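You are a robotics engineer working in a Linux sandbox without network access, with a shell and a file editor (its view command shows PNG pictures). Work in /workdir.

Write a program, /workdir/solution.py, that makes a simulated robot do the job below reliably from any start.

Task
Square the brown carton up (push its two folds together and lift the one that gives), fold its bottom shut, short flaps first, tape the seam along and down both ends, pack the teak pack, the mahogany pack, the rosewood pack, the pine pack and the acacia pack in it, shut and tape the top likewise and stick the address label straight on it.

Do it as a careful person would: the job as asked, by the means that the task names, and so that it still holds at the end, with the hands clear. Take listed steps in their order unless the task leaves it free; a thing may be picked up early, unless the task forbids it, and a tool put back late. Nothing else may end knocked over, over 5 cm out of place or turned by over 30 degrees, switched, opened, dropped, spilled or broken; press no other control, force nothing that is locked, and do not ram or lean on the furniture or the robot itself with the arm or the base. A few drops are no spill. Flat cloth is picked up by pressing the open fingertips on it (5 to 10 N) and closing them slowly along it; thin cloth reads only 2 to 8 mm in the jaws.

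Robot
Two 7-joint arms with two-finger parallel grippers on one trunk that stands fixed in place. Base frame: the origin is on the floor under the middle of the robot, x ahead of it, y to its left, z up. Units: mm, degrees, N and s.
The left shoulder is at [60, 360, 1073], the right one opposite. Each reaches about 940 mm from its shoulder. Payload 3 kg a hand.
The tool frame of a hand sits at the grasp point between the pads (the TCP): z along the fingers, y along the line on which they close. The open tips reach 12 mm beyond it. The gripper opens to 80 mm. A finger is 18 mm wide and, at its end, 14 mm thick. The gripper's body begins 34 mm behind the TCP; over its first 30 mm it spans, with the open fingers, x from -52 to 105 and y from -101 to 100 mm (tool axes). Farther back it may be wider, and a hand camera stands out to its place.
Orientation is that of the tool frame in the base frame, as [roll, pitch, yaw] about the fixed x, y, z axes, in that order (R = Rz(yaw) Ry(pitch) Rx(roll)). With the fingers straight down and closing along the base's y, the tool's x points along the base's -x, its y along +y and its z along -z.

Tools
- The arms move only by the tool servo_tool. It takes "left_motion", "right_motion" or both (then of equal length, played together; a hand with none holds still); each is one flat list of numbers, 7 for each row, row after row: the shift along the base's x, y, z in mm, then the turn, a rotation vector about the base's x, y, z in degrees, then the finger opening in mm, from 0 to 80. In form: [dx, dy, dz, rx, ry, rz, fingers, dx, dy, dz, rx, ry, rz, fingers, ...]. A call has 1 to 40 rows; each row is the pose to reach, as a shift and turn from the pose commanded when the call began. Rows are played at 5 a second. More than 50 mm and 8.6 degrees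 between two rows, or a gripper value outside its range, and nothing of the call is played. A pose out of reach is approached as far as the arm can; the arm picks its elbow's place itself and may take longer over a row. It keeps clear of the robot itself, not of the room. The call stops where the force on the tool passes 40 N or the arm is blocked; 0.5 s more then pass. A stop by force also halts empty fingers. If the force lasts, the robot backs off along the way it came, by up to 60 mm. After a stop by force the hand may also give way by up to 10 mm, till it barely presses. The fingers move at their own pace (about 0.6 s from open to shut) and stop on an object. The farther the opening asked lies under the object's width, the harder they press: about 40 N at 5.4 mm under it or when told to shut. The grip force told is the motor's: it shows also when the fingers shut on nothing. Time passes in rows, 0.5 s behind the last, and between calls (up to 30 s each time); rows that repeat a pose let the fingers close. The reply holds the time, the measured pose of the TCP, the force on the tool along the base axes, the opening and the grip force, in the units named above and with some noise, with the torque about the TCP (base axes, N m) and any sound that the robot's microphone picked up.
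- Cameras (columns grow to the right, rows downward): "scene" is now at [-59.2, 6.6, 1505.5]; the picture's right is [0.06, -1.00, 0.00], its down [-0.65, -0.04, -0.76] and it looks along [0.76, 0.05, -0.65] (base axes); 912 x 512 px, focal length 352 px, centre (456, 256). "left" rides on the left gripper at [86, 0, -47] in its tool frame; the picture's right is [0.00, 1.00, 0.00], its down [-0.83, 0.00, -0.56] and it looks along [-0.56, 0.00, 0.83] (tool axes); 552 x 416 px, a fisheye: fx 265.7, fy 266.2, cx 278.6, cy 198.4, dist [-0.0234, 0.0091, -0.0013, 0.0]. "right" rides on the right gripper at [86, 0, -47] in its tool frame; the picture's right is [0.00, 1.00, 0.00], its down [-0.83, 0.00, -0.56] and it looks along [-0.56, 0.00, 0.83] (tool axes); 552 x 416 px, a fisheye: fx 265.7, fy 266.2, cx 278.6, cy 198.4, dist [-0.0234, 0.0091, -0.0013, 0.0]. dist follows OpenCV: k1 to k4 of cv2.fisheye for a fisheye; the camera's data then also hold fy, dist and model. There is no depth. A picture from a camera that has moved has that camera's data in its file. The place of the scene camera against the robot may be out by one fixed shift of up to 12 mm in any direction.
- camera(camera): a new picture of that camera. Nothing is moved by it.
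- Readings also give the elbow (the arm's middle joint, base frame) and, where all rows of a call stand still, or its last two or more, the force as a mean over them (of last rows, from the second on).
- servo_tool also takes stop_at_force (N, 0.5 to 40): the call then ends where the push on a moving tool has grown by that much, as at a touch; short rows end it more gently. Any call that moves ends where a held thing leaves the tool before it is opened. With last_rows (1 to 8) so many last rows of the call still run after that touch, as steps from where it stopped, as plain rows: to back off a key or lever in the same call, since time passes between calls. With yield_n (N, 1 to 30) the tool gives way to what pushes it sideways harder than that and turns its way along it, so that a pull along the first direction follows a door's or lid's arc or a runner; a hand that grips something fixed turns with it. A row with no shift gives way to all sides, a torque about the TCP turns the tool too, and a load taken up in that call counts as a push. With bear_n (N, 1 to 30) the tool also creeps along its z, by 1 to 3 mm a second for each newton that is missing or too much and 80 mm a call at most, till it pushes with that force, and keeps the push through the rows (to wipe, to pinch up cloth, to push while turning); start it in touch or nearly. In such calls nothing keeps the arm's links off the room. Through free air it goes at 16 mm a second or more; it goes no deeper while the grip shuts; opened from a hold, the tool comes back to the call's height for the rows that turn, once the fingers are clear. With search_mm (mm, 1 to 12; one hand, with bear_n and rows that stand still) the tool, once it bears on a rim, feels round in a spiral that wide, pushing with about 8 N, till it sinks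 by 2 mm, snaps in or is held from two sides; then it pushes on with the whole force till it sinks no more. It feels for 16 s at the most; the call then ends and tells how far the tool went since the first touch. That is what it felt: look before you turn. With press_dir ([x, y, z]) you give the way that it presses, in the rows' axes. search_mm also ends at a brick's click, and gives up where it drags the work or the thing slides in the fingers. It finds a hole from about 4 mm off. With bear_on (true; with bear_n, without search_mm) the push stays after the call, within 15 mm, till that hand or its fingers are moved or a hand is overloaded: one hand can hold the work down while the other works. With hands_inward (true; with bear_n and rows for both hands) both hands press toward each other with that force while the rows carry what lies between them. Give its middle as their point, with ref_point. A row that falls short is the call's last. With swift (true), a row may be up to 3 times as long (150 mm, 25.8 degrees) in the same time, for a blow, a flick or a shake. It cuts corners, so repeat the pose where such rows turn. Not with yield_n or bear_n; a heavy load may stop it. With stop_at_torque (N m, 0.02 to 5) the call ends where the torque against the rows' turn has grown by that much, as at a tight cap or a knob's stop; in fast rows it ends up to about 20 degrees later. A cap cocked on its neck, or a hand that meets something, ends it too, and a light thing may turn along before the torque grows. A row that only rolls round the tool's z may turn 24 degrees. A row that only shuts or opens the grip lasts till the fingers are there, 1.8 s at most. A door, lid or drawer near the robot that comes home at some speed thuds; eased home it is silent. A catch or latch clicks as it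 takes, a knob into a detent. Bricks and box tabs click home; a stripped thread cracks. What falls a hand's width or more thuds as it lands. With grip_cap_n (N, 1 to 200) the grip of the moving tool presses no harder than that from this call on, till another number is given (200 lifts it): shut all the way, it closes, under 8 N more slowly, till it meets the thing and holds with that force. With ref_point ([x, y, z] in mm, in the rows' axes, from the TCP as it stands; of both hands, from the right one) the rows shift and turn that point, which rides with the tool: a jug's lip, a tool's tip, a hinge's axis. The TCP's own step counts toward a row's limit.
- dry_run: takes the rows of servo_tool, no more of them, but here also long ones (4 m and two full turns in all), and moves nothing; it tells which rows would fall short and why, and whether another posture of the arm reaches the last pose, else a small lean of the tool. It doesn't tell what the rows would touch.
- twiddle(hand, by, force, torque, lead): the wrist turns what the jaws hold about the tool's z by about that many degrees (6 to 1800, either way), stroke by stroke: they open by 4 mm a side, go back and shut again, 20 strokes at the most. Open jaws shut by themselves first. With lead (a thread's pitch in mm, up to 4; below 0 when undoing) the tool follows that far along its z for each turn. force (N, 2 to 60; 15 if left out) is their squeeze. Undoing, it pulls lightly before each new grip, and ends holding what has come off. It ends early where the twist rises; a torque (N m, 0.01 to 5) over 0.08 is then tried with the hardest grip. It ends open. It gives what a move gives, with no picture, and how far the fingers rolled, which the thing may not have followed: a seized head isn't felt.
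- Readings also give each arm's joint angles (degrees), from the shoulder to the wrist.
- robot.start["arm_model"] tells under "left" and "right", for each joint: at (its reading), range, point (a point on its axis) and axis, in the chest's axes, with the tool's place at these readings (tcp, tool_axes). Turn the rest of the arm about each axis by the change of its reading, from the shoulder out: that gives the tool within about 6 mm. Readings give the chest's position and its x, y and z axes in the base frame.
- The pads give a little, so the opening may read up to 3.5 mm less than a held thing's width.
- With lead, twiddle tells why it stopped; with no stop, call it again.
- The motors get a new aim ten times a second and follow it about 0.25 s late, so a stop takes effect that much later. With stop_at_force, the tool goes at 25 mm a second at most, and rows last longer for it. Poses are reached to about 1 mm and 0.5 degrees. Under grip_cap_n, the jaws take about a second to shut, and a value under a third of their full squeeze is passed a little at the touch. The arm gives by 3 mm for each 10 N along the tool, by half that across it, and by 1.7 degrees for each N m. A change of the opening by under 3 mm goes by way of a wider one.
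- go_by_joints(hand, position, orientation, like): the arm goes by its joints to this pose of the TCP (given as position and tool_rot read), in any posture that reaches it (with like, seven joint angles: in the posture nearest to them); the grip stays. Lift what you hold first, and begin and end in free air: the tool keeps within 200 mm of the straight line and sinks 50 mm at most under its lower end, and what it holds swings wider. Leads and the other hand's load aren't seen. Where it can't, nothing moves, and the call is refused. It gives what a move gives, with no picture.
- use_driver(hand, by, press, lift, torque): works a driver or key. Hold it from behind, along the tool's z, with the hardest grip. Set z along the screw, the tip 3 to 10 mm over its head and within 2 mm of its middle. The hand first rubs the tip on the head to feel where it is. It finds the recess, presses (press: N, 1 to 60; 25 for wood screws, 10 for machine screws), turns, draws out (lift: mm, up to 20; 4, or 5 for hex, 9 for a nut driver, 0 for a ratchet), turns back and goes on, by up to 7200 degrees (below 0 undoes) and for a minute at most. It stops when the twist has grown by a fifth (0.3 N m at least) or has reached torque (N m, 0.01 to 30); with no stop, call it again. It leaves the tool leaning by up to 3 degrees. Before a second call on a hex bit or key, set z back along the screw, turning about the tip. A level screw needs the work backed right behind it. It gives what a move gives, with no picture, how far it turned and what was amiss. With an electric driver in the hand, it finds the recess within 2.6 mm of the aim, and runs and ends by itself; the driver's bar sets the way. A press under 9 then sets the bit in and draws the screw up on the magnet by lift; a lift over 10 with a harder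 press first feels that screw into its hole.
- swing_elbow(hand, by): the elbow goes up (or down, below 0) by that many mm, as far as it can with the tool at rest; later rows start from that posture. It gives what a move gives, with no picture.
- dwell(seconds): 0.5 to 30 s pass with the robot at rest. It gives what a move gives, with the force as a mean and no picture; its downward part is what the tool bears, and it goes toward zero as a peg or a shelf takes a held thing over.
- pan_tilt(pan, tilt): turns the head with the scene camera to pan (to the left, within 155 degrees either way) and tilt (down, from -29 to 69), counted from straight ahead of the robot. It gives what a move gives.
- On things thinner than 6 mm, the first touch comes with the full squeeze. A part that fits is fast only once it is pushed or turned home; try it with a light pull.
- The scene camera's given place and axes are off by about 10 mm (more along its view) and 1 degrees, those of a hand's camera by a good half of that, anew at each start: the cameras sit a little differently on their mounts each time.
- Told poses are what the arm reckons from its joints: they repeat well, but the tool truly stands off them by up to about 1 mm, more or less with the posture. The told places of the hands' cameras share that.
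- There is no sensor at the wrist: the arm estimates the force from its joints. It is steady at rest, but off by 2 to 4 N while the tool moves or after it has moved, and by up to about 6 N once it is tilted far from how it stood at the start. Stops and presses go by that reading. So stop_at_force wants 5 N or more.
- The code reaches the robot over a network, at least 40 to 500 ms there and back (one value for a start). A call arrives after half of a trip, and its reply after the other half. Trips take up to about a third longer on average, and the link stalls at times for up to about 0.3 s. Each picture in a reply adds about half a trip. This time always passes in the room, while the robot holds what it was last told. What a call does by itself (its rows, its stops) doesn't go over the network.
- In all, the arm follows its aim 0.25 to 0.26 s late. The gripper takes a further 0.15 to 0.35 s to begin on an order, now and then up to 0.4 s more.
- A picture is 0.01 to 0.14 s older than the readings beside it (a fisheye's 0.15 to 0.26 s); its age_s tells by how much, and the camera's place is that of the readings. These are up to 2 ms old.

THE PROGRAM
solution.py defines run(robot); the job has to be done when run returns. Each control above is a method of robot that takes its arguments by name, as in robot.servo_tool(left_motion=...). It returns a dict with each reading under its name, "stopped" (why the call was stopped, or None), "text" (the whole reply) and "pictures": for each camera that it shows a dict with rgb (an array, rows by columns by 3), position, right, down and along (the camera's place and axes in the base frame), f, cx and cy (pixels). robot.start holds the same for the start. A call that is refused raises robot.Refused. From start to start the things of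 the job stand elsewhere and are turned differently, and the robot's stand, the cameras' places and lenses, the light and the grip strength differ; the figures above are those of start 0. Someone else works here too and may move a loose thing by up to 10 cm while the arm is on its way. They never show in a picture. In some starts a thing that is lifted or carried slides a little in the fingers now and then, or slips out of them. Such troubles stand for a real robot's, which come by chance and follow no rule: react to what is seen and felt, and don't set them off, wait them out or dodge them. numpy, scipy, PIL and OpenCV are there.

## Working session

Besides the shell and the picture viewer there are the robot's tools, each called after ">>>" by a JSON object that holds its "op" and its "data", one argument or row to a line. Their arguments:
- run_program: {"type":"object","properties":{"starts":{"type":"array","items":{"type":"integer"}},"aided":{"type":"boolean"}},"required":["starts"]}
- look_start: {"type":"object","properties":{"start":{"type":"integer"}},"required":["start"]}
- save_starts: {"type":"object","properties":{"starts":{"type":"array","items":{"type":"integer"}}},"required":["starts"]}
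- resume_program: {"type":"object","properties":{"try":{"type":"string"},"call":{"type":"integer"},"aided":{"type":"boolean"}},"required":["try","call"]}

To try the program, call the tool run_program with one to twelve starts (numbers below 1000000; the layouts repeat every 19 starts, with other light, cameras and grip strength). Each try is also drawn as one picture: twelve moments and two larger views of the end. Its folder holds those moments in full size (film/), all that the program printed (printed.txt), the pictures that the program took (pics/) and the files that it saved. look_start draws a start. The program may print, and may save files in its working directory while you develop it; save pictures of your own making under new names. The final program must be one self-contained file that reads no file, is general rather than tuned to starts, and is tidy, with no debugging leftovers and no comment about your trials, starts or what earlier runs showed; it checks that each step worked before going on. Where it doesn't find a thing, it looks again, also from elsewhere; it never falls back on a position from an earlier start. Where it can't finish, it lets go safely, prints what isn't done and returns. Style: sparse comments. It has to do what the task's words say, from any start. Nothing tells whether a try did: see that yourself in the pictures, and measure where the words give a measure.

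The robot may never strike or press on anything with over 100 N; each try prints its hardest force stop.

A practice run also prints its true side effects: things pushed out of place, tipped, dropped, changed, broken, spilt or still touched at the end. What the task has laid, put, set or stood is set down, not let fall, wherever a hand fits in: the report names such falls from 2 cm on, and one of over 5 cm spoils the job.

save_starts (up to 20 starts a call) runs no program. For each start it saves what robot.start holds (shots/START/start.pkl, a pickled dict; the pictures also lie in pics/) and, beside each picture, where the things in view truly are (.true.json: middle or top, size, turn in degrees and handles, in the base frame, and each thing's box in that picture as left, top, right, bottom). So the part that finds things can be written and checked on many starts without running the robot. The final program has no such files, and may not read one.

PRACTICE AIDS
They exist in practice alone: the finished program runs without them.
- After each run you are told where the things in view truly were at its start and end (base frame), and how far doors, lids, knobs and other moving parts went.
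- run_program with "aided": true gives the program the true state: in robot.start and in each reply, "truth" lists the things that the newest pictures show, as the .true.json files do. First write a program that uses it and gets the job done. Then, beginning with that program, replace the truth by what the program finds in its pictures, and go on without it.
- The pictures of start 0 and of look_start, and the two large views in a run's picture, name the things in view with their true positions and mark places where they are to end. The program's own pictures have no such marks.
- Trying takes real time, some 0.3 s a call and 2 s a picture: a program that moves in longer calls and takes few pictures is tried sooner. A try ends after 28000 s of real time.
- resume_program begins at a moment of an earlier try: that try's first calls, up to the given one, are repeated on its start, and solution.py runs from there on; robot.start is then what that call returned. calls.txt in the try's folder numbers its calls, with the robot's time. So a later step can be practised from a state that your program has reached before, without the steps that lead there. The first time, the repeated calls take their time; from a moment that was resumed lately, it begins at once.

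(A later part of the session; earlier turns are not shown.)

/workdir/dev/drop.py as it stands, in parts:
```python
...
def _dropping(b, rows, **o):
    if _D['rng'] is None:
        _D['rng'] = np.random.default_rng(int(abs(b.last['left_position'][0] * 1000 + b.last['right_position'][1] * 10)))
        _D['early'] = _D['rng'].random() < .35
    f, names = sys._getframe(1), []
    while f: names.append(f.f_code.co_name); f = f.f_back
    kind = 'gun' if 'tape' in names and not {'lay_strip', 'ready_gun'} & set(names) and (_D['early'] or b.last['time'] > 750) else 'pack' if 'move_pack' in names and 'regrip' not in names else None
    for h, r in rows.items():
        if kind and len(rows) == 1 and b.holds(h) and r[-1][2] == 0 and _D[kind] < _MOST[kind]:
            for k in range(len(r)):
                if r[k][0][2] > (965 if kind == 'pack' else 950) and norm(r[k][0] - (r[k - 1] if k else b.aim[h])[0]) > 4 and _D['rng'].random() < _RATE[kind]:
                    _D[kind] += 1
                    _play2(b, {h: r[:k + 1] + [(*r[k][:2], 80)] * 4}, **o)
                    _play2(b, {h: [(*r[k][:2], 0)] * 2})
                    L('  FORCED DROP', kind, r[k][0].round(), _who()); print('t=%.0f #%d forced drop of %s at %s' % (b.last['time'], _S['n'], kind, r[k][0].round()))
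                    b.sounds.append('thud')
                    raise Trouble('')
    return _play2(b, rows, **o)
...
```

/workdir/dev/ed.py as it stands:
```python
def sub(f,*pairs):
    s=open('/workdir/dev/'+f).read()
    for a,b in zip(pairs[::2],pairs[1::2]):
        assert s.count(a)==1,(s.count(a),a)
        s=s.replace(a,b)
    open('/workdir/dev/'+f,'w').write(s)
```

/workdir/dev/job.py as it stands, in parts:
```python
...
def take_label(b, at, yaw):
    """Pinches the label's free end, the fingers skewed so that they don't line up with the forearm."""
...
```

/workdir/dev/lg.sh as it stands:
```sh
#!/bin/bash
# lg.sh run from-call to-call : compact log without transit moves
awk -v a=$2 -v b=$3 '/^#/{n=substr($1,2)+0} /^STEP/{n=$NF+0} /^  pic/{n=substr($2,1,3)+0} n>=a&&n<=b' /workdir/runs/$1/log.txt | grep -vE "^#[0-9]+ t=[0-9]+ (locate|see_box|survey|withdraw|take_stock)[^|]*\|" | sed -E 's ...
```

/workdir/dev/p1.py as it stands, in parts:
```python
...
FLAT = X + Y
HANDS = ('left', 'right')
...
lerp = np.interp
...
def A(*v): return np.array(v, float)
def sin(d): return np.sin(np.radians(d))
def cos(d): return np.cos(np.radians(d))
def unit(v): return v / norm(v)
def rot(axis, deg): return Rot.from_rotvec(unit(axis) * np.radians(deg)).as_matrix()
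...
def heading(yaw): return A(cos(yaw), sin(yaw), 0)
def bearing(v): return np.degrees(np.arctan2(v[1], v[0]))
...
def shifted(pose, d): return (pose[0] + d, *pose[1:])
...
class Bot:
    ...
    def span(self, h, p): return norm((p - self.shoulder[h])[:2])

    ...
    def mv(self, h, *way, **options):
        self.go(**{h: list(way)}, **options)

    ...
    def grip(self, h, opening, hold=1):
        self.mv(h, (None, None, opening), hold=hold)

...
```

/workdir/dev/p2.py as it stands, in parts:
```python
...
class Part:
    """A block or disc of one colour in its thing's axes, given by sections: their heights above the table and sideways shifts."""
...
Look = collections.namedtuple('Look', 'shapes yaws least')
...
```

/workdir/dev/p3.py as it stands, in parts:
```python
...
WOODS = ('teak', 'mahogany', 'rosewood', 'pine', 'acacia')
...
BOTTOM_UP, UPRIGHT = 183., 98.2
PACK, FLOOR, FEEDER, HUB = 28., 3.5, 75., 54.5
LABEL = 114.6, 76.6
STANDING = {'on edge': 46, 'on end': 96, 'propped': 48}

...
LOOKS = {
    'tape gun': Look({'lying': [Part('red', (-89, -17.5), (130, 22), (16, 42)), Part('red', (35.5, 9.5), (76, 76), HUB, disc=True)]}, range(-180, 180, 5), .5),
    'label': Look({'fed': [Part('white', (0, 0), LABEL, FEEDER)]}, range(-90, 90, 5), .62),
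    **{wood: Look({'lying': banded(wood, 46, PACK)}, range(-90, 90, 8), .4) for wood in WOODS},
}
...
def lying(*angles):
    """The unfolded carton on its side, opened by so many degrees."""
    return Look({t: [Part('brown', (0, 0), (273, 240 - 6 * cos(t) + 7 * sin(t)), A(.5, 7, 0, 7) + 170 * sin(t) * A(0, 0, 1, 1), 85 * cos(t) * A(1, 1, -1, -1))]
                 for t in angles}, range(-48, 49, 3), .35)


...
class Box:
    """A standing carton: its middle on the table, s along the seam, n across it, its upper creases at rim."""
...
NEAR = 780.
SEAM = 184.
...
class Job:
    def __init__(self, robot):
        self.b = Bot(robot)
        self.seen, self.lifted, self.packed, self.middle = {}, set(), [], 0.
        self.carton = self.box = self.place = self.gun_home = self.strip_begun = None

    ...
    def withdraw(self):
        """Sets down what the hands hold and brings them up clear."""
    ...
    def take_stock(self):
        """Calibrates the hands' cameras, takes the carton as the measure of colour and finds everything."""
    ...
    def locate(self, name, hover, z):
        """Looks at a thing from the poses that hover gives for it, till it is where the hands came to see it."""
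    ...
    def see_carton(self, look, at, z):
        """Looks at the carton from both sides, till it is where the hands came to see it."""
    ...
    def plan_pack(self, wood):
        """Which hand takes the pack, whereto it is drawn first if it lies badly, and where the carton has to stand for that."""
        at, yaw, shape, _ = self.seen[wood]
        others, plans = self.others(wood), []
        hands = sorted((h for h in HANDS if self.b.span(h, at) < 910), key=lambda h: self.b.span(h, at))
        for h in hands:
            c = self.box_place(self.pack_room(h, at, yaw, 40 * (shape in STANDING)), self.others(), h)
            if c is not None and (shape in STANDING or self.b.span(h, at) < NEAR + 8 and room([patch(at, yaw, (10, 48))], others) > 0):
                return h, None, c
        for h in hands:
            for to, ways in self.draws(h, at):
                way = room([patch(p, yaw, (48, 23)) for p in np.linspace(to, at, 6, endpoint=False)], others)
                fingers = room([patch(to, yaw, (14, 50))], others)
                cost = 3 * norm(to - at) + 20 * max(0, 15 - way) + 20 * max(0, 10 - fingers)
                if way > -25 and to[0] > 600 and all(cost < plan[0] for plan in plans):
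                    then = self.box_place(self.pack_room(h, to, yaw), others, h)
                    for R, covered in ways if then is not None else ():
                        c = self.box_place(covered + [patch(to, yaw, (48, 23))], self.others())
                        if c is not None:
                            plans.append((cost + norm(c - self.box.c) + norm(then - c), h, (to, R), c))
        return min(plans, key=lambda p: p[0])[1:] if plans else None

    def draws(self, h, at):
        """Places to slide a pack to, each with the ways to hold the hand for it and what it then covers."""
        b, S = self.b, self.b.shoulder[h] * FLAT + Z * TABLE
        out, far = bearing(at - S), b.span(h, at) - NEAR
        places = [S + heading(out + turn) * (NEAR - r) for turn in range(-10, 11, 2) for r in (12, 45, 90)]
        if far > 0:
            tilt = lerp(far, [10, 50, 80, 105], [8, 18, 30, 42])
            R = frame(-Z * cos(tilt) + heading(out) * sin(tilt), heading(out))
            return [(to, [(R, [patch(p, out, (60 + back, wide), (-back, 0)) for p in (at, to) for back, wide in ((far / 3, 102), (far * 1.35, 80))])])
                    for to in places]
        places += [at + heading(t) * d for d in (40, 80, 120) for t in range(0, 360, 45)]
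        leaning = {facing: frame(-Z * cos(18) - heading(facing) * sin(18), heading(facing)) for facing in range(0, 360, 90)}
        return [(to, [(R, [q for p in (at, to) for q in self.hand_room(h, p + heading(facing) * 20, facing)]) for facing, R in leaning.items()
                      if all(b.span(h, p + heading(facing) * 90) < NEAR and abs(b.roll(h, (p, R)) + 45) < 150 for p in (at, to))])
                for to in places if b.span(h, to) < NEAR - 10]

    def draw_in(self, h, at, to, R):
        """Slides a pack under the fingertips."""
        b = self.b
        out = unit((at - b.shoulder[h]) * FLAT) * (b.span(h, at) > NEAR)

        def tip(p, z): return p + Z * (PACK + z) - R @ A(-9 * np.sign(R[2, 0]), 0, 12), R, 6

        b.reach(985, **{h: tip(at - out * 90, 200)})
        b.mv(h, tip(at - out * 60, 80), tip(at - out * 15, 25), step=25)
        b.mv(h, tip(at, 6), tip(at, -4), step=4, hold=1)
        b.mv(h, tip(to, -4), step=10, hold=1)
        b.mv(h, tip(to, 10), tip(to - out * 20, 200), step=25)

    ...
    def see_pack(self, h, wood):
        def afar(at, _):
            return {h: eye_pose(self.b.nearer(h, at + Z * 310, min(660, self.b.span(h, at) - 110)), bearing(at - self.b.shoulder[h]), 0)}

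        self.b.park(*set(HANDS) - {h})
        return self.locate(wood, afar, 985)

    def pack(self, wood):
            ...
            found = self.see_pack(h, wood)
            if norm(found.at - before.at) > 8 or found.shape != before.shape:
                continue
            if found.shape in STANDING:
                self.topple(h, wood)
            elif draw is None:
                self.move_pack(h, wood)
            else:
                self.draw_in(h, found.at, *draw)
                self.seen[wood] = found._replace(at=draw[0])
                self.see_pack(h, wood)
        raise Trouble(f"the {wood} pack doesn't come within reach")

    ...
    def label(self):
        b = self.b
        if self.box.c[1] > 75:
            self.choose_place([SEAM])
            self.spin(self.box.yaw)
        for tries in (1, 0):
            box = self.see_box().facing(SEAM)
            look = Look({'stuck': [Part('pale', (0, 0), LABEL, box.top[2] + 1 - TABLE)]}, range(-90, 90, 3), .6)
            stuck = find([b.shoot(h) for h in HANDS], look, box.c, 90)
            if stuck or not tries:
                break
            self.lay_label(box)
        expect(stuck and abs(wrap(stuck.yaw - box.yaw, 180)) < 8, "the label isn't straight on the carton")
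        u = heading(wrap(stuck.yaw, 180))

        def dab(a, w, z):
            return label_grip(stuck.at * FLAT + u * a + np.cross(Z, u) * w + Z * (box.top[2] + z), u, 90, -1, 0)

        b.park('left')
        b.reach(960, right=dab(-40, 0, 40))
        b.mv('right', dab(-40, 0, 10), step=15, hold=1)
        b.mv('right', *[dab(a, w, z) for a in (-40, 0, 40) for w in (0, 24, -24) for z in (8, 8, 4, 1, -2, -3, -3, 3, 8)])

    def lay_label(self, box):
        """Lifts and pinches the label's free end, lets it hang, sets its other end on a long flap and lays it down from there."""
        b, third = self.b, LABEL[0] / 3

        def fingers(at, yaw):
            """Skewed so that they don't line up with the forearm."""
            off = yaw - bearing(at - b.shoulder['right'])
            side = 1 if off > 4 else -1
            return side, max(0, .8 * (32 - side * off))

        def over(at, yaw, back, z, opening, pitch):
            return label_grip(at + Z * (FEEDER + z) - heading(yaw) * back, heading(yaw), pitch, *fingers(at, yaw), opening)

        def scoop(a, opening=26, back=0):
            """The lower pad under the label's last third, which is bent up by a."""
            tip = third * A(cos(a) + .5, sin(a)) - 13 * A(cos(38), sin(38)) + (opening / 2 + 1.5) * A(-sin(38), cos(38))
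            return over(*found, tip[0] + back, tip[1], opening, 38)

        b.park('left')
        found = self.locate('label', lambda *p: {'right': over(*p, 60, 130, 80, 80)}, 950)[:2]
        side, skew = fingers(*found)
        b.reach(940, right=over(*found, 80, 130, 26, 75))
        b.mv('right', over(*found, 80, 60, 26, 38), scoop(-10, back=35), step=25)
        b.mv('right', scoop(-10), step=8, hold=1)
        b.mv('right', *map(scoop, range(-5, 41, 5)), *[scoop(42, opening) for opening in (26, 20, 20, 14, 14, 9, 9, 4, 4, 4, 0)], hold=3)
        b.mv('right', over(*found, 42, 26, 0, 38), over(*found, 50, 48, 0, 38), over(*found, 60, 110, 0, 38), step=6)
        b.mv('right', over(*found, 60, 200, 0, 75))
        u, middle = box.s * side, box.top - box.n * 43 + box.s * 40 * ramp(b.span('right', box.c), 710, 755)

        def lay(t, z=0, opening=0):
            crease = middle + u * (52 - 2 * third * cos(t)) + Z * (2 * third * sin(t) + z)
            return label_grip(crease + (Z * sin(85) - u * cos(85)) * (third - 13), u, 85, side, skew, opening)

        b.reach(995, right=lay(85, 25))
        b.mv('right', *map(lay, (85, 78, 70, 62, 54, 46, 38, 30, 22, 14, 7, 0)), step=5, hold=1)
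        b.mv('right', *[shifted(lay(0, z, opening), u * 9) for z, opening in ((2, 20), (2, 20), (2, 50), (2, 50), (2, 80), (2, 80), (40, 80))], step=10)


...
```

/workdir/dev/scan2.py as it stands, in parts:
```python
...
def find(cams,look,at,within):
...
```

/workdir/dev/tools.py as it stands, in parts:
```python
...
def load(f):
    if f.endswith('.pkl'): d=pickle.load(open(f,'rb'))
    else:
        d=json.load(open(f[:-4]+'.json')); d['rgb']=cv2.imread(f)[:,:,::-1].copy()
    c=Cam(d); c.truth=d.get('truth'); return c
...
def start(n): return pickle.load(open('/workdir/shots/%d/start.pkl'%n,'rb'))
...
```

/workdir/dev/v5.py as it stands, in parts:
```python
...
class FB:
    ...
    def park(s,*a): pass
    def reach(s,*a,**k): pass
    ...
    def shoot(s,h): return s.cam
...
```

```bash
cd /workdir/dev; cat tools.py | head -40; cat mont.py; ls ../runs/072_start496/film ../runs/072_start496/pics | tail -60 | tr '\n' ' '; grep -n "" ../runs/072_start496/calls.txt | sed -n 795,803p | cut -c1-250
```

```text
import sys; sys.path.insert(0,'/workdir/dev')
from lib0 import *
def load(f):
    if f.endswith('.pkl'): d=pickle.load(open(f,'rb'))
    else:
        d=json.load(open(f[:-4]+'.json')); d['rgb']=cv2.imread(f)[:,:,::-1].copy()
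    c=Cam(d); c.truth=d.get('truth'); return c
def grid(cam,o,u,v,ur,vr,res=.5,step=20,gamma=1):
    im=cam.flat(o,u,v,ur,vr,res).copy()
    im=(255*(im/255.)**gamma).astype(np.uint8)
    ov=im.copy()
    for a in range(int(np.ceil(ur[0]/step))*step,int(ur[1]),step):
        x=int(round((a-ur[0])/res)); cv2.line(ov,(x,0),(x,im.shape[0]),(0,255,255),1)
    for b in range(int(np.ceil(vr[0]/step))*step,int(vr[1]),step):
        y=int(round((b-vr[0])/res)); cv2.line(ov,(0,y),(im.shape[1],y),(0,255,255),1)
    im=cv2.addWeighted(im,.75,ov,.25,0)
    for a in range(int(np.ceil(ur[0]/step))*step,int(ur[1]),step):
        x=int(round((a-ur[0])/res)); cv2.putText(im,str(a),(x-10,10),0,.33,(255,255,0),1)
    for b in range(int(np.ceil(vr[0]/step))*step,int(vr[1]),step):
        y=int(round((b-vr[0])/res)); cv2.putText(im,str(b),(0,y+3),0,.33,(255,255,0),1)
    return im
def save(ims,cols=None,f='/workdir/pics/m.png'):
    if not isinstance(ims,list): ims=[ims]
    cols=cols or len(ims); h=max(i.shape[0] for i in ims); w=max(i.shape[1] for i in ims)
    W=np.zeros((h*((len(ims)+cols-1)//cols),w*cols,3),np.uint8)
    for k,i in enumerate(ims): W[(k//cols)*h:(k//cols)*h+i.shape[0],(k%cols)*w:(k%cols)*w+i.shape[1]]=i
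    cv2.imwrite(f,W[:,:,::-1])
exec(open('/workdir/dev/kin.py').read())
def start(n): return pickle.load(open('/workdir/shots/%d/start.pkl'%n,'rb'))
def truth(n):
    out={}
    for c in ('left','right','scene'):
        for t in json.load(open('/workdir/shots/%d/pics/000_%s.true.json'%(n,c)))['things']: out[t['name']]=t
    return out
sin=lambda d: np.sin(np.radians(d)); cos=lambda d: np.cos(np.radians(d))
import sys
from PIL import Image, ImageDraw
# usage: mont.py out cols scale rot files...
out,cols,sc,ro=sys.argv[1],int(sys.argv[2]),float(sys.argv[3]),int(sys.argv[4])
ims=[]
for f in sys.argv[5:]:
    crop=None
    if '@' in f: f,c=f.split('@'); crop=tuple(map(int,c.split(',')))
    im=Image.open(f).convert('RGB')
    if crop: im=im.crop(crop)
    if ro: im=im.rotate(ro,expand=True)
    im=im.resize((int(im.width*sc),int(im.height*sc)),Image.LANCZOS)
    ImageDraw.Draw(im).text((4,4),f.split('/')[-1],fill=(255,255,0)); ims.append(im)
w=max(i.width for i in ims);h=max(i.height for i in ims)
W=Image.new('RGB',(w*cols,h*((len(ims)+cols-1)//cols)))
for k,i in enumerate(ims): W.paste(i,((k%cols)*w,(k//cols)*h))
W.save(out)
684_left.json 684_left.png 685_right.json 685_right.png 697_left.json 697_left.png 698_right.json 698_right.png 702_right.json 702_right.png 747_right.json 747_right.png 752_left.json 752_left.png 753_right.json 753_right.png 787_left.json 787_left.png 788_right.json 788_right.png 792_right.json 792_right.png 832_right.json 832_right.png 837_left.json 837_left.png 838_right.json 838_right.png 845_right.json 845_right.png 865_left.json 865_left.png 866_right.json 866_right.png 879_left.json 879_left.png 880_right.json 880_right.png 887_right.json 887_right.png 893_left.json 893_left.png 894_right.json 894_right.png 910_left.json 910_left.png 911_right.json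 911_right.png 927_left.json 927_left.png 928_right.json 928_right.png 944_left.json 944_left.png 945_right.json 945_right.png 962_left.json 962_left.png 963_right.json 963_right.png 795:795 1274.6 s servo_tool
796:796 1275.4 s swing_elbow
797:797 1280.2 s servo_tool
798:798 1281.1 s swing_elbow
799:799 1281.8 s servo_tool
800:800 1289.6 s servo_tool
801:801 1292.8 s servo_tool
802:802 1293.8 s servo_tool
803:803 1294.6 s swing_elbow
```

```bash
cd /workdir/dev; python3 - <<'E'
import pickle,cv2,numpy as np
ims=[pickle.load(open('/workdir/runs/072_start496/%s.pkl'%n,'rb'))['rgb'] for n in ('807l','808r')]
cv2.imwrite('/workdir/pics/m.png',np.hstack(ims)[:,:,::-1])
E
ls ../runs/072_start496/film
```

```text
00_0s.png
01_36s.png
02_93s.png
03_153s.png
04_246s.png
05_341s.png
06_520s.png
07_714s.png
08_880s.png
09_1030s.png
10_1269s.png
11_1436s.png
```

View /workdir/pics/m.png

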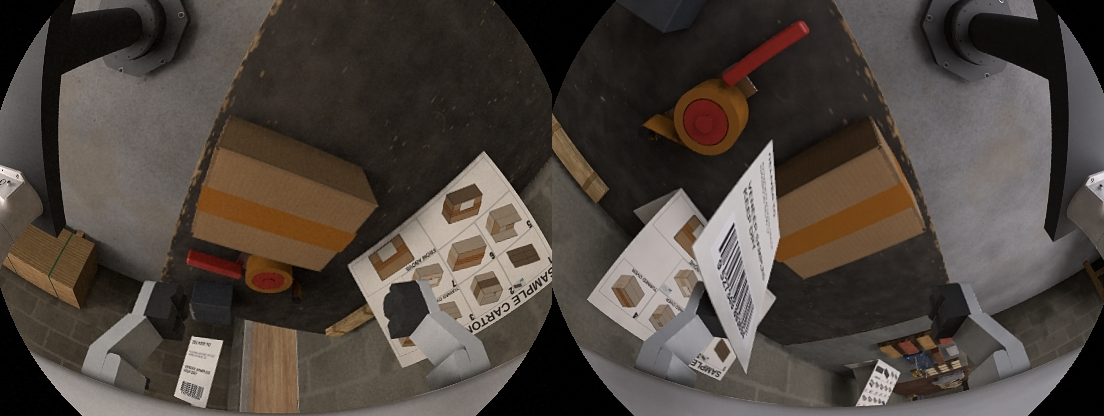

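```bash
cd /workdir/dev; ls -lt *.py | awk '{print $8,$9}' | head -50 | tr '\n' ' '; echo; ls ../runs | cut -c1-12 | awk -F_ '$1>=48 && $1<=66' | tr '\n' ' '; echo; grep -l "label" x*.py w*.py v*.py g*.py f*.py; for r in ../runs/063* ../runs/064*; do echo $r; cat $r/printed.txt | cut -c1-200 | head -12; done
```

```text
08:07 p3.py 07:48 scan3.py 07:48 arms.py 06:31 dbg.py 06:31 drop.py 06:21 x3.py 06:21 mkr.py 06:21 p2.py 06:19 w3.py 06:19 w2.py 06:16 w1.py 05:17 v5.py 05:15 v14.py 05:15 v13.py 05:14 mc.py 05:14 p1.py 05:14 edit1.py 05:12 v12.py 05:10 v11.py 05:10 v10.py 05:09 v9.py 05:07 v8.py 05:05 v7.py 05:04 v6.py 05:01 gp.py 03:57 scan2.py 03:54 v4.py 03:54 v3.py 03:52 v2.py 03:51 v1.py 02:45 x2.py 02:44 e1.py 02:41 t21.py 02:41 t22.py 02:39 t20.py 02:35 x1.py 01:10 t16.py 01:09 t15.py 01:04 t14.py 01:03 t13.py 00:51 off.py 23:43 t12.py 23:41 t11.py 23:39 t10.py 23:39 t9.py 23:38 t8.py 21:38 t7.py 21:36 t6.py 21:33 ed.py 21:21 t5.py 
048_start6 049_start6 050_start6 051_start6 052_start6 053_start6 054_start6 055_start6 056_start6 057_start114 057_start115 057_start124 057_start125 057_start129 057_start130 058_start192 058_start196 058_start200 058_start203 059_start196 060_start218 060_start219 060_start222 060_start226 061_start304 061_start305 061_start307 061_start308 061_start309 061_start311 061_start312 061_start315 061_start316 061_start318 061_start319 061_start320 062_start399 062_start400 062_start402 062_start403 062_start404 062_start406 062_start407 062_start410 062_start411 062_start412 062_start413 062_start414 063_start399 064_start399 065_start402 065_start404 065_start414 066_start418 066_start419 066_start420 066_start421 066_start422 066_start424 066_start427 066_start428 066_start431 066_start434 066_start435 066_start436 
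x1.py
g1.py
g2.py
f5.py
f6.py
../runs/063_start399
../runs/064_start399
```

```bash
cd /workdir/dev; sed -n '/def lay_label/,/^def run/p' p3.r062; grep -h "lay_label:15\(1[0-9]\)" ../runs/072_start{494,495,496,498,501,503}/log.txt | sed -E 's/ +/ /g' | cut -c1-150 | awk 'NR%4==3||NR%4==0'; for r in ../runs/072*; do grep -h "find label/stuck" $r/log.txt; done
```

```text
#712 t=1403 lay_label:1517<label:1471 | r [652. -60. 881.] g[-0.1 1. 1.7] F[-1. 2. 5.] 0.3/40 q[ 37 37 -6 93 -22 58 -47]
#713 t=1406 lay_label:1518<label:1471 | r [660. -60. 919.] g[-1. 0.1 -0.9] F[ 0. 1. -0.] 79.9/0 q[ 37 35 -6 91 -22 62 -49]
#784 t=1431 lay_label:1517<label:1471 | r [676. 15. 884.] g[ 0.1 -0.6 3. ] F[-1. 3. 8.] 0.3/38 q[ 19 47 16 76 -12 63 -56]
#785 t=1434 lay_label:1518<label:1471 | r [666. 15. 921.] g[-1.3 -0.4 0.3] F[-1. 2. 0.] 79.9/0 q[ 18 42 17 78 -12 65 -56]
#800 t=1290 lay_label:1517<label:1471 | r [705. -41. 880.] g[ 0.5 -0.2 -0.5] F[-1. 0. -1.] 0.4/22 q[ 25 46 1 76 -2 63 -67]
#801 t=1293 lay_label:1518<label:1471 | r [695. -42. 921.] g[-0.3 -0.4 0.2] F[ 0. -0. -1.] 80.0/0 q[ 25 41 1 78 -2 66 -66]
#821 t=1434 lay_label:1517<label:1471 | r [654. -62. 880.] g[ 0.2 0.1 -0.2] F[-2. -0. 0.] 0.3/28 q[ 30 33 -1 99 -16 48 -53]
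#822 t=1437 lay_label:1518<label:1471 | r [663. -62. 920.] g[-0.2 0.1 -0.4] F[-1. 1. 0.] 80.1/0 q[ 29 31 0 97 -15 52 -55]
#735 t=1347 lay_label:1517<label:1471 | r [630. -1. 881.] g[0.1 0.4 1.1] F[-1. -4. 5.] 0.5/27 q[ 46 40 -10 87 -18 63 -45]
#736 t=1350 lay_label:1518<label:1471 | r [639. 0. 920.] g[0.1 0.7 0.1] F[ 1. -2. -3.] 79.6/0 q[ 45 38 -10 85 -18 67 -47]
#785 t=1526 lay_label:1517<label:1471 | r [708. -47. 881.] g[0.2 0.3 0.8] F[-1. 0. 6.] 0.2/30 q[ 17 48 13 72 -17 68 -59]
#786 t=1530 lay_label:1518<label:1471 | r [699. -48. 920.] g[ 0.2 0.2 -0.3] F[-2. 0. 0.] 79.7/0 q[ 17 44 14 75 -16 71 -59]
  find label/stuck x2 score 0.95 fit 1.00 [680.1 -63.7] 4.2
  find label/stuck x2 score 0.96 fit 1.00 [652.3  12.1] 5.8
  find label/stuck x2 score 0.95 fit 1.00 [691.2 -63. ] 4.0
  find label/stuck x2 score 0.96 fit 1.00 [653.6  -5.8] 3.9
  find label/stuck x2 score 0.95 fit 1.00 [688.9 -52.5] 5.4
  find label/stuck x2 score 0.93 fit 1.00 [684.2 -63.9] 4.5
  find label/stuck x2 score 0.94 fit 1.00 [680.9 -59.7] 4.6
  find label/stuck x2 score 0.93 fit 1.00 [679.  -65.7] 4.0
  find label/stuck x2 score 0.95 fit 1.00 [675.  -62.8] 4.7
  find label/stuck x2 score 0.94 fit 1.00 [675.2 -64.5] 4.3
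```

```bash
cd /workdir/dev; ./lg.sh 072_start498 143 200 170 | cut -c1-170; echo; ./lg.sh 072_start505 570 600 170
```

```text
#143 t=280 grip_gun:1005 | r [777 -354 815] g[0.3 -0.4 0.6] F[-2 1 2] 49.6/0
#144 t=283 grip_gun:1006 | r [777 -354 770] g[0.1 -0.1 0.8] F[0 1 4] 49.6/0
#145 t=285 grip_gun:1007 | r [776 -354 769] g[-0.4 -0.2 -0.3] F[0 1 1] 21.8/28
#146 t=287 tape:1138 | r [777 -354 828] g[0.6 -0.1 -0.7] F[-1 1 -0] 0.0/21
 !! stopped in row 1 (right hand): the held thing left the tool; the commanded pose is now the measured one ['stopped in row 1 (right hand): the held thing left the tool;
#147 t=288 tape:1139 | r [777 -354 828] g[0 0 0] F[-2 0 1] 0.0/21
TROUBLE Trouble('stopped in row 1 (right hand): the held thing left the tool; the commanded pose is now the measured one')
STEP tape (True,) call 154
#157 t=304 see_carton:694 | l [586 153 1086] g[0.1 0.8 0.6] F[0 -2 -1] 79.5/0 | r [586 -189 1087] g[-0.2 -0.2 1.1] F[-1 -0 -1] 79.8/0
 pic 160l see_carton:695 
 find box/3 x2 score 0.58 fit 0.55 [675.2 -18.6] 3.5
 pic 166r locate:681 
 find tape gun/lying x1 score 0.90 fit 0.93 [814.3 -342.7] 13.4
#167 t=314 slide_gun:983 | r [778 -355 950] g[-0.1 -0.2 0.1] F[-0 0 -0] 79.8/0
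#168 t=316 slide_gun:983 | r [844 -325 950] g[-0.2 0 0.5] F[-1 0 0] 35.8/0
#170 t=318 slide_gun:983 | r [844 -326 870] g[0.3 -0.3 1.4] F[-2 1 1] 35.8/0
#171 t=320 slide_gun:984 | r [845 -326 818] g[0.5 -0.4 1.2] F[-1 0 1] 35.8/0
#172 t=322 bear:1086 | r [844 -326 808] g[0.3 -0.6 4 ] F[-4 2 5] 35.8/0
 !! stopped in row 2 (right hand): the force on the tool passed its limit at 40 N (the readings are from after the stop); the commanded pose is now the measured one ['sto
#173 t=323 slide_gun:986 | r [847 -324 808] g[0 0 0] F[-1 1 2] 35.8/0
TROUBLE Trouble('stopped in row 2 (right hand): the force on the tool passed its limit at 40 N (the readings are from after the stop); the commanded pose is now the measu
STEP tape (True,) call 179
#182 t=339 see_carton:694 | l [586 152 1086] g[-0.4 0.7 0.5] F[1 -1 -0] 79.5/0 | r [585 -189 1085] g[-1.5 0.1 -0.8] F[-0 1 -0] 80.1/0
 pic 185l see_carton:695 
 find box/3 x2 score 0.56 fit 0.56 [675.2 -19.1] 3.7
 pic 190r locate:681 
 find tape gun/lying x1 score 0.91 fit 0.90 [815.3 -342.2] 13.4
#191 t=349 slide_gun:983 | r [775 -351 950] g[-1.2 0.4 -0.4] F[-0 1 -1] 80.1/0
#192 t=350 slide_gun:983 | r [845 -324 950] g[-1.5 0.7 0.2] F[-2 0 0] 35.8/0
#194 t=352 slide_gun:983 | r [846 -324 868] g[-0.9 1.1 0.3] F[-1 1 -1] 35.8/0
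#195 t=354 slide_gun:984 | r [845 -324 816] g[-1.2 0.9 0.2] F[-1 1 -0] 35.8/0
#196 t=356 bear:1086 | r [846 -324 807] g[-1.1 1.3 4.2] F[-3 0 7] 35.8/0
#197 t=359 slide_gun:986 | r [839 -293 807] g[0.1 -0.5 4.2] F[-0 -2 7] 35.8/0
#198 t=360 slide_gun:987 | r [838 -291 868] g[-1.2 1.3 0.2] F[-1 0 -1] 35.8/0

#571 t=996 see_pack:1284 | r [430 -470 1099] g[0 0.2 -0.6] F[-2 2 -0] 80.0/0
 pic 575l locate:681 
 find acacia/lying x1 score 0.79 fit 0.71 [879.6 297.2] -27.8
#577 t=1007 draw_in:1243 | l [795 305 984] g[-0.6 0.9 -0.7] F[-2 -0 -0] 6.1/0
#579 t=1009 draw_in:1243 | l [795 304 981] g[-0.6 0.5 -1 ] F[-1 -1 -1] 6.1/0
#580 t=1011 draw_in:1244 | l [869 298 807] g[-0.7 0.4 0.1] F[-1 -1 -1] 6.1/0
 !! stopped in row 11 (left hand): the force on the tool passed its limit at 40 N (the readings are from after the stop); the commanded pose is now the measured one ['sto
#581 t=1014 draw_in:1245 | l [886 298 783] g[0 0 0] F[-1 -0 -1] 6.1/0
TROUBLE Trouble('stopped in row 11 (left hand): the force on the tool passed its limit at 40 N (the readings are from after the stop); the commanded pose is now the measu
STEP pack ('acacia',) call 586
#589 t=1032 see_carton:694 | l [554 249 1086] g[-0.5 -0.6 0.1] F[-0 -0 -1] 80.0/0 | r [555 -93 1087] g[-0.1 -2 0.9] F[-2 0 -2] 80.0/0
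 pic 592l see_carton:695 
 find box/85 x2 score 0.53 fit 0.65 [643.9 79.1] 89.5
#595 t=1039 see_pack:1284 | r [430 -468 1099] g[0 1.6 -1.1] F[-2 2 -2] 80.0/0
 pic 599l locate:681 
 find acacia/lying x1 score 0.77 fit 0.73 [879.2 297.4] -27.9
```

```bash
cd /workdir/dev; python3 - <<'E'
from ed import sub
sub('p3.py',
"self.carton = self.box = self.place = self.gun_home = self.strip_begun = None",
"self.carton = self.box = self.place = self.gun_home = self.strip_begun = self.pinch = None",
"""            self.lay_label(box)
""", """            self.take_label()
            self.lay_label(box)
""",
'''    def lay_label(self, box):
        """Lifts and pinches the label's free end, lets it hang, sets its other end on a long flap and lays it down from there."""
        b, third = self.b, LABEL[0] / 3
''', '''    def take_label(self):
        """Lifts and pinches the label's free end and lets it hang."""
        b = self.b
''',
"tip = third * A(cos(a) + .5, sin(a))", "tip = THIRD * A(cos(a) + .5, sin(a))",
"""        b.park('left')
        found = self.locate('label', lambda *p: {'right': over(*p, 60, 130, 80, 80)}, 950)[:2]
        side, skew = fingers(*found)
""", """        b.park('left')
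        if self.pinch:
            b.reach(1010, right=over(*self.seen['label'][:2], 60, 200, 80, 80))
            if not find([b.shoot('right')], LOOKS['label'], self.seen['label'].at, 20):  # It clings to a finger.
                return b.grip('right', 0, hold=4)
        found = self.locate('label', lambda *p: {'right': over(*p, 60, 130, 80, 80)}, 950)[:2]
        self.pinch = fingers(*found)
""",
"""        b.mv('right', over(*found, 60, 200, 0, 75))
""", '''        b.mv('right', over(*found, 60, 200, 0, 75))

    def lay_label(self, box):
        """Sets the label's lower end on a long flap and lays it down from there."""
        b, (side, skew) = self.b, self.pinch
''',
"crease = middle + u * (52 - 2 * third * cos(t)) + Z * (2 * third * sin(t) + z)", "crease = middle + u * (52 - 2 * THIRD * cos(t)) + Z * (2 * THIRD * sin(t) + z)",
"* (third - 13), u, 85", "* (THIRD - 13), u, 85",
"""        b.mv('right', *[shifted(lay(0, z, opening), u * 9) for z, opening in ((2, 20), (2, 20), (2, 50), (2, 50), (2, 80), (2, 80), (40, 80))], step=10)
""", """        z = 5.5 - self.bear(lay(0, 2.5), Z, 2.5)
        b.mv('right', *[shifted(lay(0, z, opening), u * 9) for opening in (20, 20, 50, 50, 80, 80)], shifted(lay(0, 40, 80), u * 9), step=10)
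""",
"LABEL = 114.6, 76.6\n", "LABEL, THIRD = (114.6, 76.6), 38.2\n",
"if self.b.span(h, at) < 910)", "if self.b.span(h, at) < 935)",
"tilt = lerp(far, [10, 50, 80, 105], [8, 18, 30, 42])", "tilt = lerp(far, [10, 50, 80, 105, 120], [8, 18, 30, 42, 48])",
'''    def draw_in(self, h, at, to, R):
        """Slides a pack under the fingertips."""
        b = self.b
        out = unit((at - b.shoulder[h]) * FLAT) * (b.span(h, at) > NEAR)

        def tip(p, z): return p + Z * (PACK + z) - R @ A(-9 * np.sign(R[2, 0]), 0, 12), R, 6
''', '''    def draw_in(self, h, pack, to, R):
        """Slides a pack under the fingertips, which press on its middle or as near to it as they reach."""
        b, at = self.b, pack.at
        out = unit((at - b.shoulder[h]) * FLAT) * (b.span(h, at) > NEAR)
        short = np.clip(b.span(h, at) - 890, 0, 1 / max(*np.abs(out @ rot(Z, pack.yaw))[:2] / A(41, 16), .01))

        def tip(p, z): return p - out * short + Z * (PACK + z) - R @ A(-9 * np.sign(R[2, 0]), 0, 12), R, 6
''',
"self.draw_in(h, found.at, *draw)", "self.draw_in(h, found, *draw)")
E
cat > y1.py <<'E'

def exp(j, b):
    global THIRD
    j.take_stock()
    mode = int(abs(b.robot.start['left_position'][0])) % 2
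    flat = j.see_carton(lying(2), j.carton, 960)
    far = max(WOODS, key=lambda w: b.span('left', j.seen[w].at))
    print('far', far, b.span('left', j.seen[far].at))
    # label on the flat carton
    c = flat.at + heading(flat.yaw + 90) * 60
    box = Box(c + Y * 43, SEAM, 7.3 - 5.3)
    bear = Job.bear
    for k in range(2):
        j.take_label()
        if k == 0:
            Job.bear = lambda *a: -3
            j.lay_label(Box(box.c, SEAM, 12))
            Job.bear = bear
        else:
            j.lay_label(box)
        j.see_carton(lying(2), j.carton, 960)
        look = Look({'stuck': [Part('pale', (0, 0), LABEL, 8)]}, range(-90, 90, 3), .6)
        s = find([b.shoot(h) for h in HANDS], look, box.c, 90)
        print(k, s)
        if s: break
        j.withdraw()
    # far pack: push it outward first
    j.box = Box(A(680, -200), 90, UPRIGHT)
    f = j.see_pack('left', far)
    out = unit((f.at - b.shoulder['left']) * FLAT)
    def Rof(at): return j.draws('left', at)[0][1][0][0]
    to = f.at + out * (905 - b.span('left', f.at))
    R = Rof(to); o = 890 - b.span('left', f.at)
    def tip(p, z): return p - out * 15 + Z * (PACK + z) - R @ A(-9 * np.sign(R[2, 0]), 0, 12), R, 6
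    b.reach(985, left=tip(f.at - out * 90, 200))
    b.mv('left', tip(f.at - out * 90, 60), tip(f.at - out * 80, -12), step=15)
    half = 48 * abs(out @ heading(f.yaw)) + 23 * abs(out @ heading(f.yaw + 90))
    b.mv('left', tip(to - out * (half - 8), -12), step=5)
    b.mv('left', tip(f.at - out * 80, -12), tip(f.at - out * 90, 200), step=25)
    j.seen[far] = f._replace(at=to)
    for k in range(3):
        f = j.see_pack('left', far)
        print('span', b.span('left', f.at), f.yaw - bearing(out))
        if b.span('left', f.at) < 870: break
        try: j.draw_in('left', f, f.at - out * 60, Rof(f.at))
        except Trouble as e: print(e); j.withdraw()
        j.seen[far] = f._replace(at=f.at - out * 60)
E
python3 mkr.py - 0 y1.py; python3 scan2.py 1 9
```

```text
L1 t=1346 place [675.  60.]

L9 t=1409 place [675. -10.]
```

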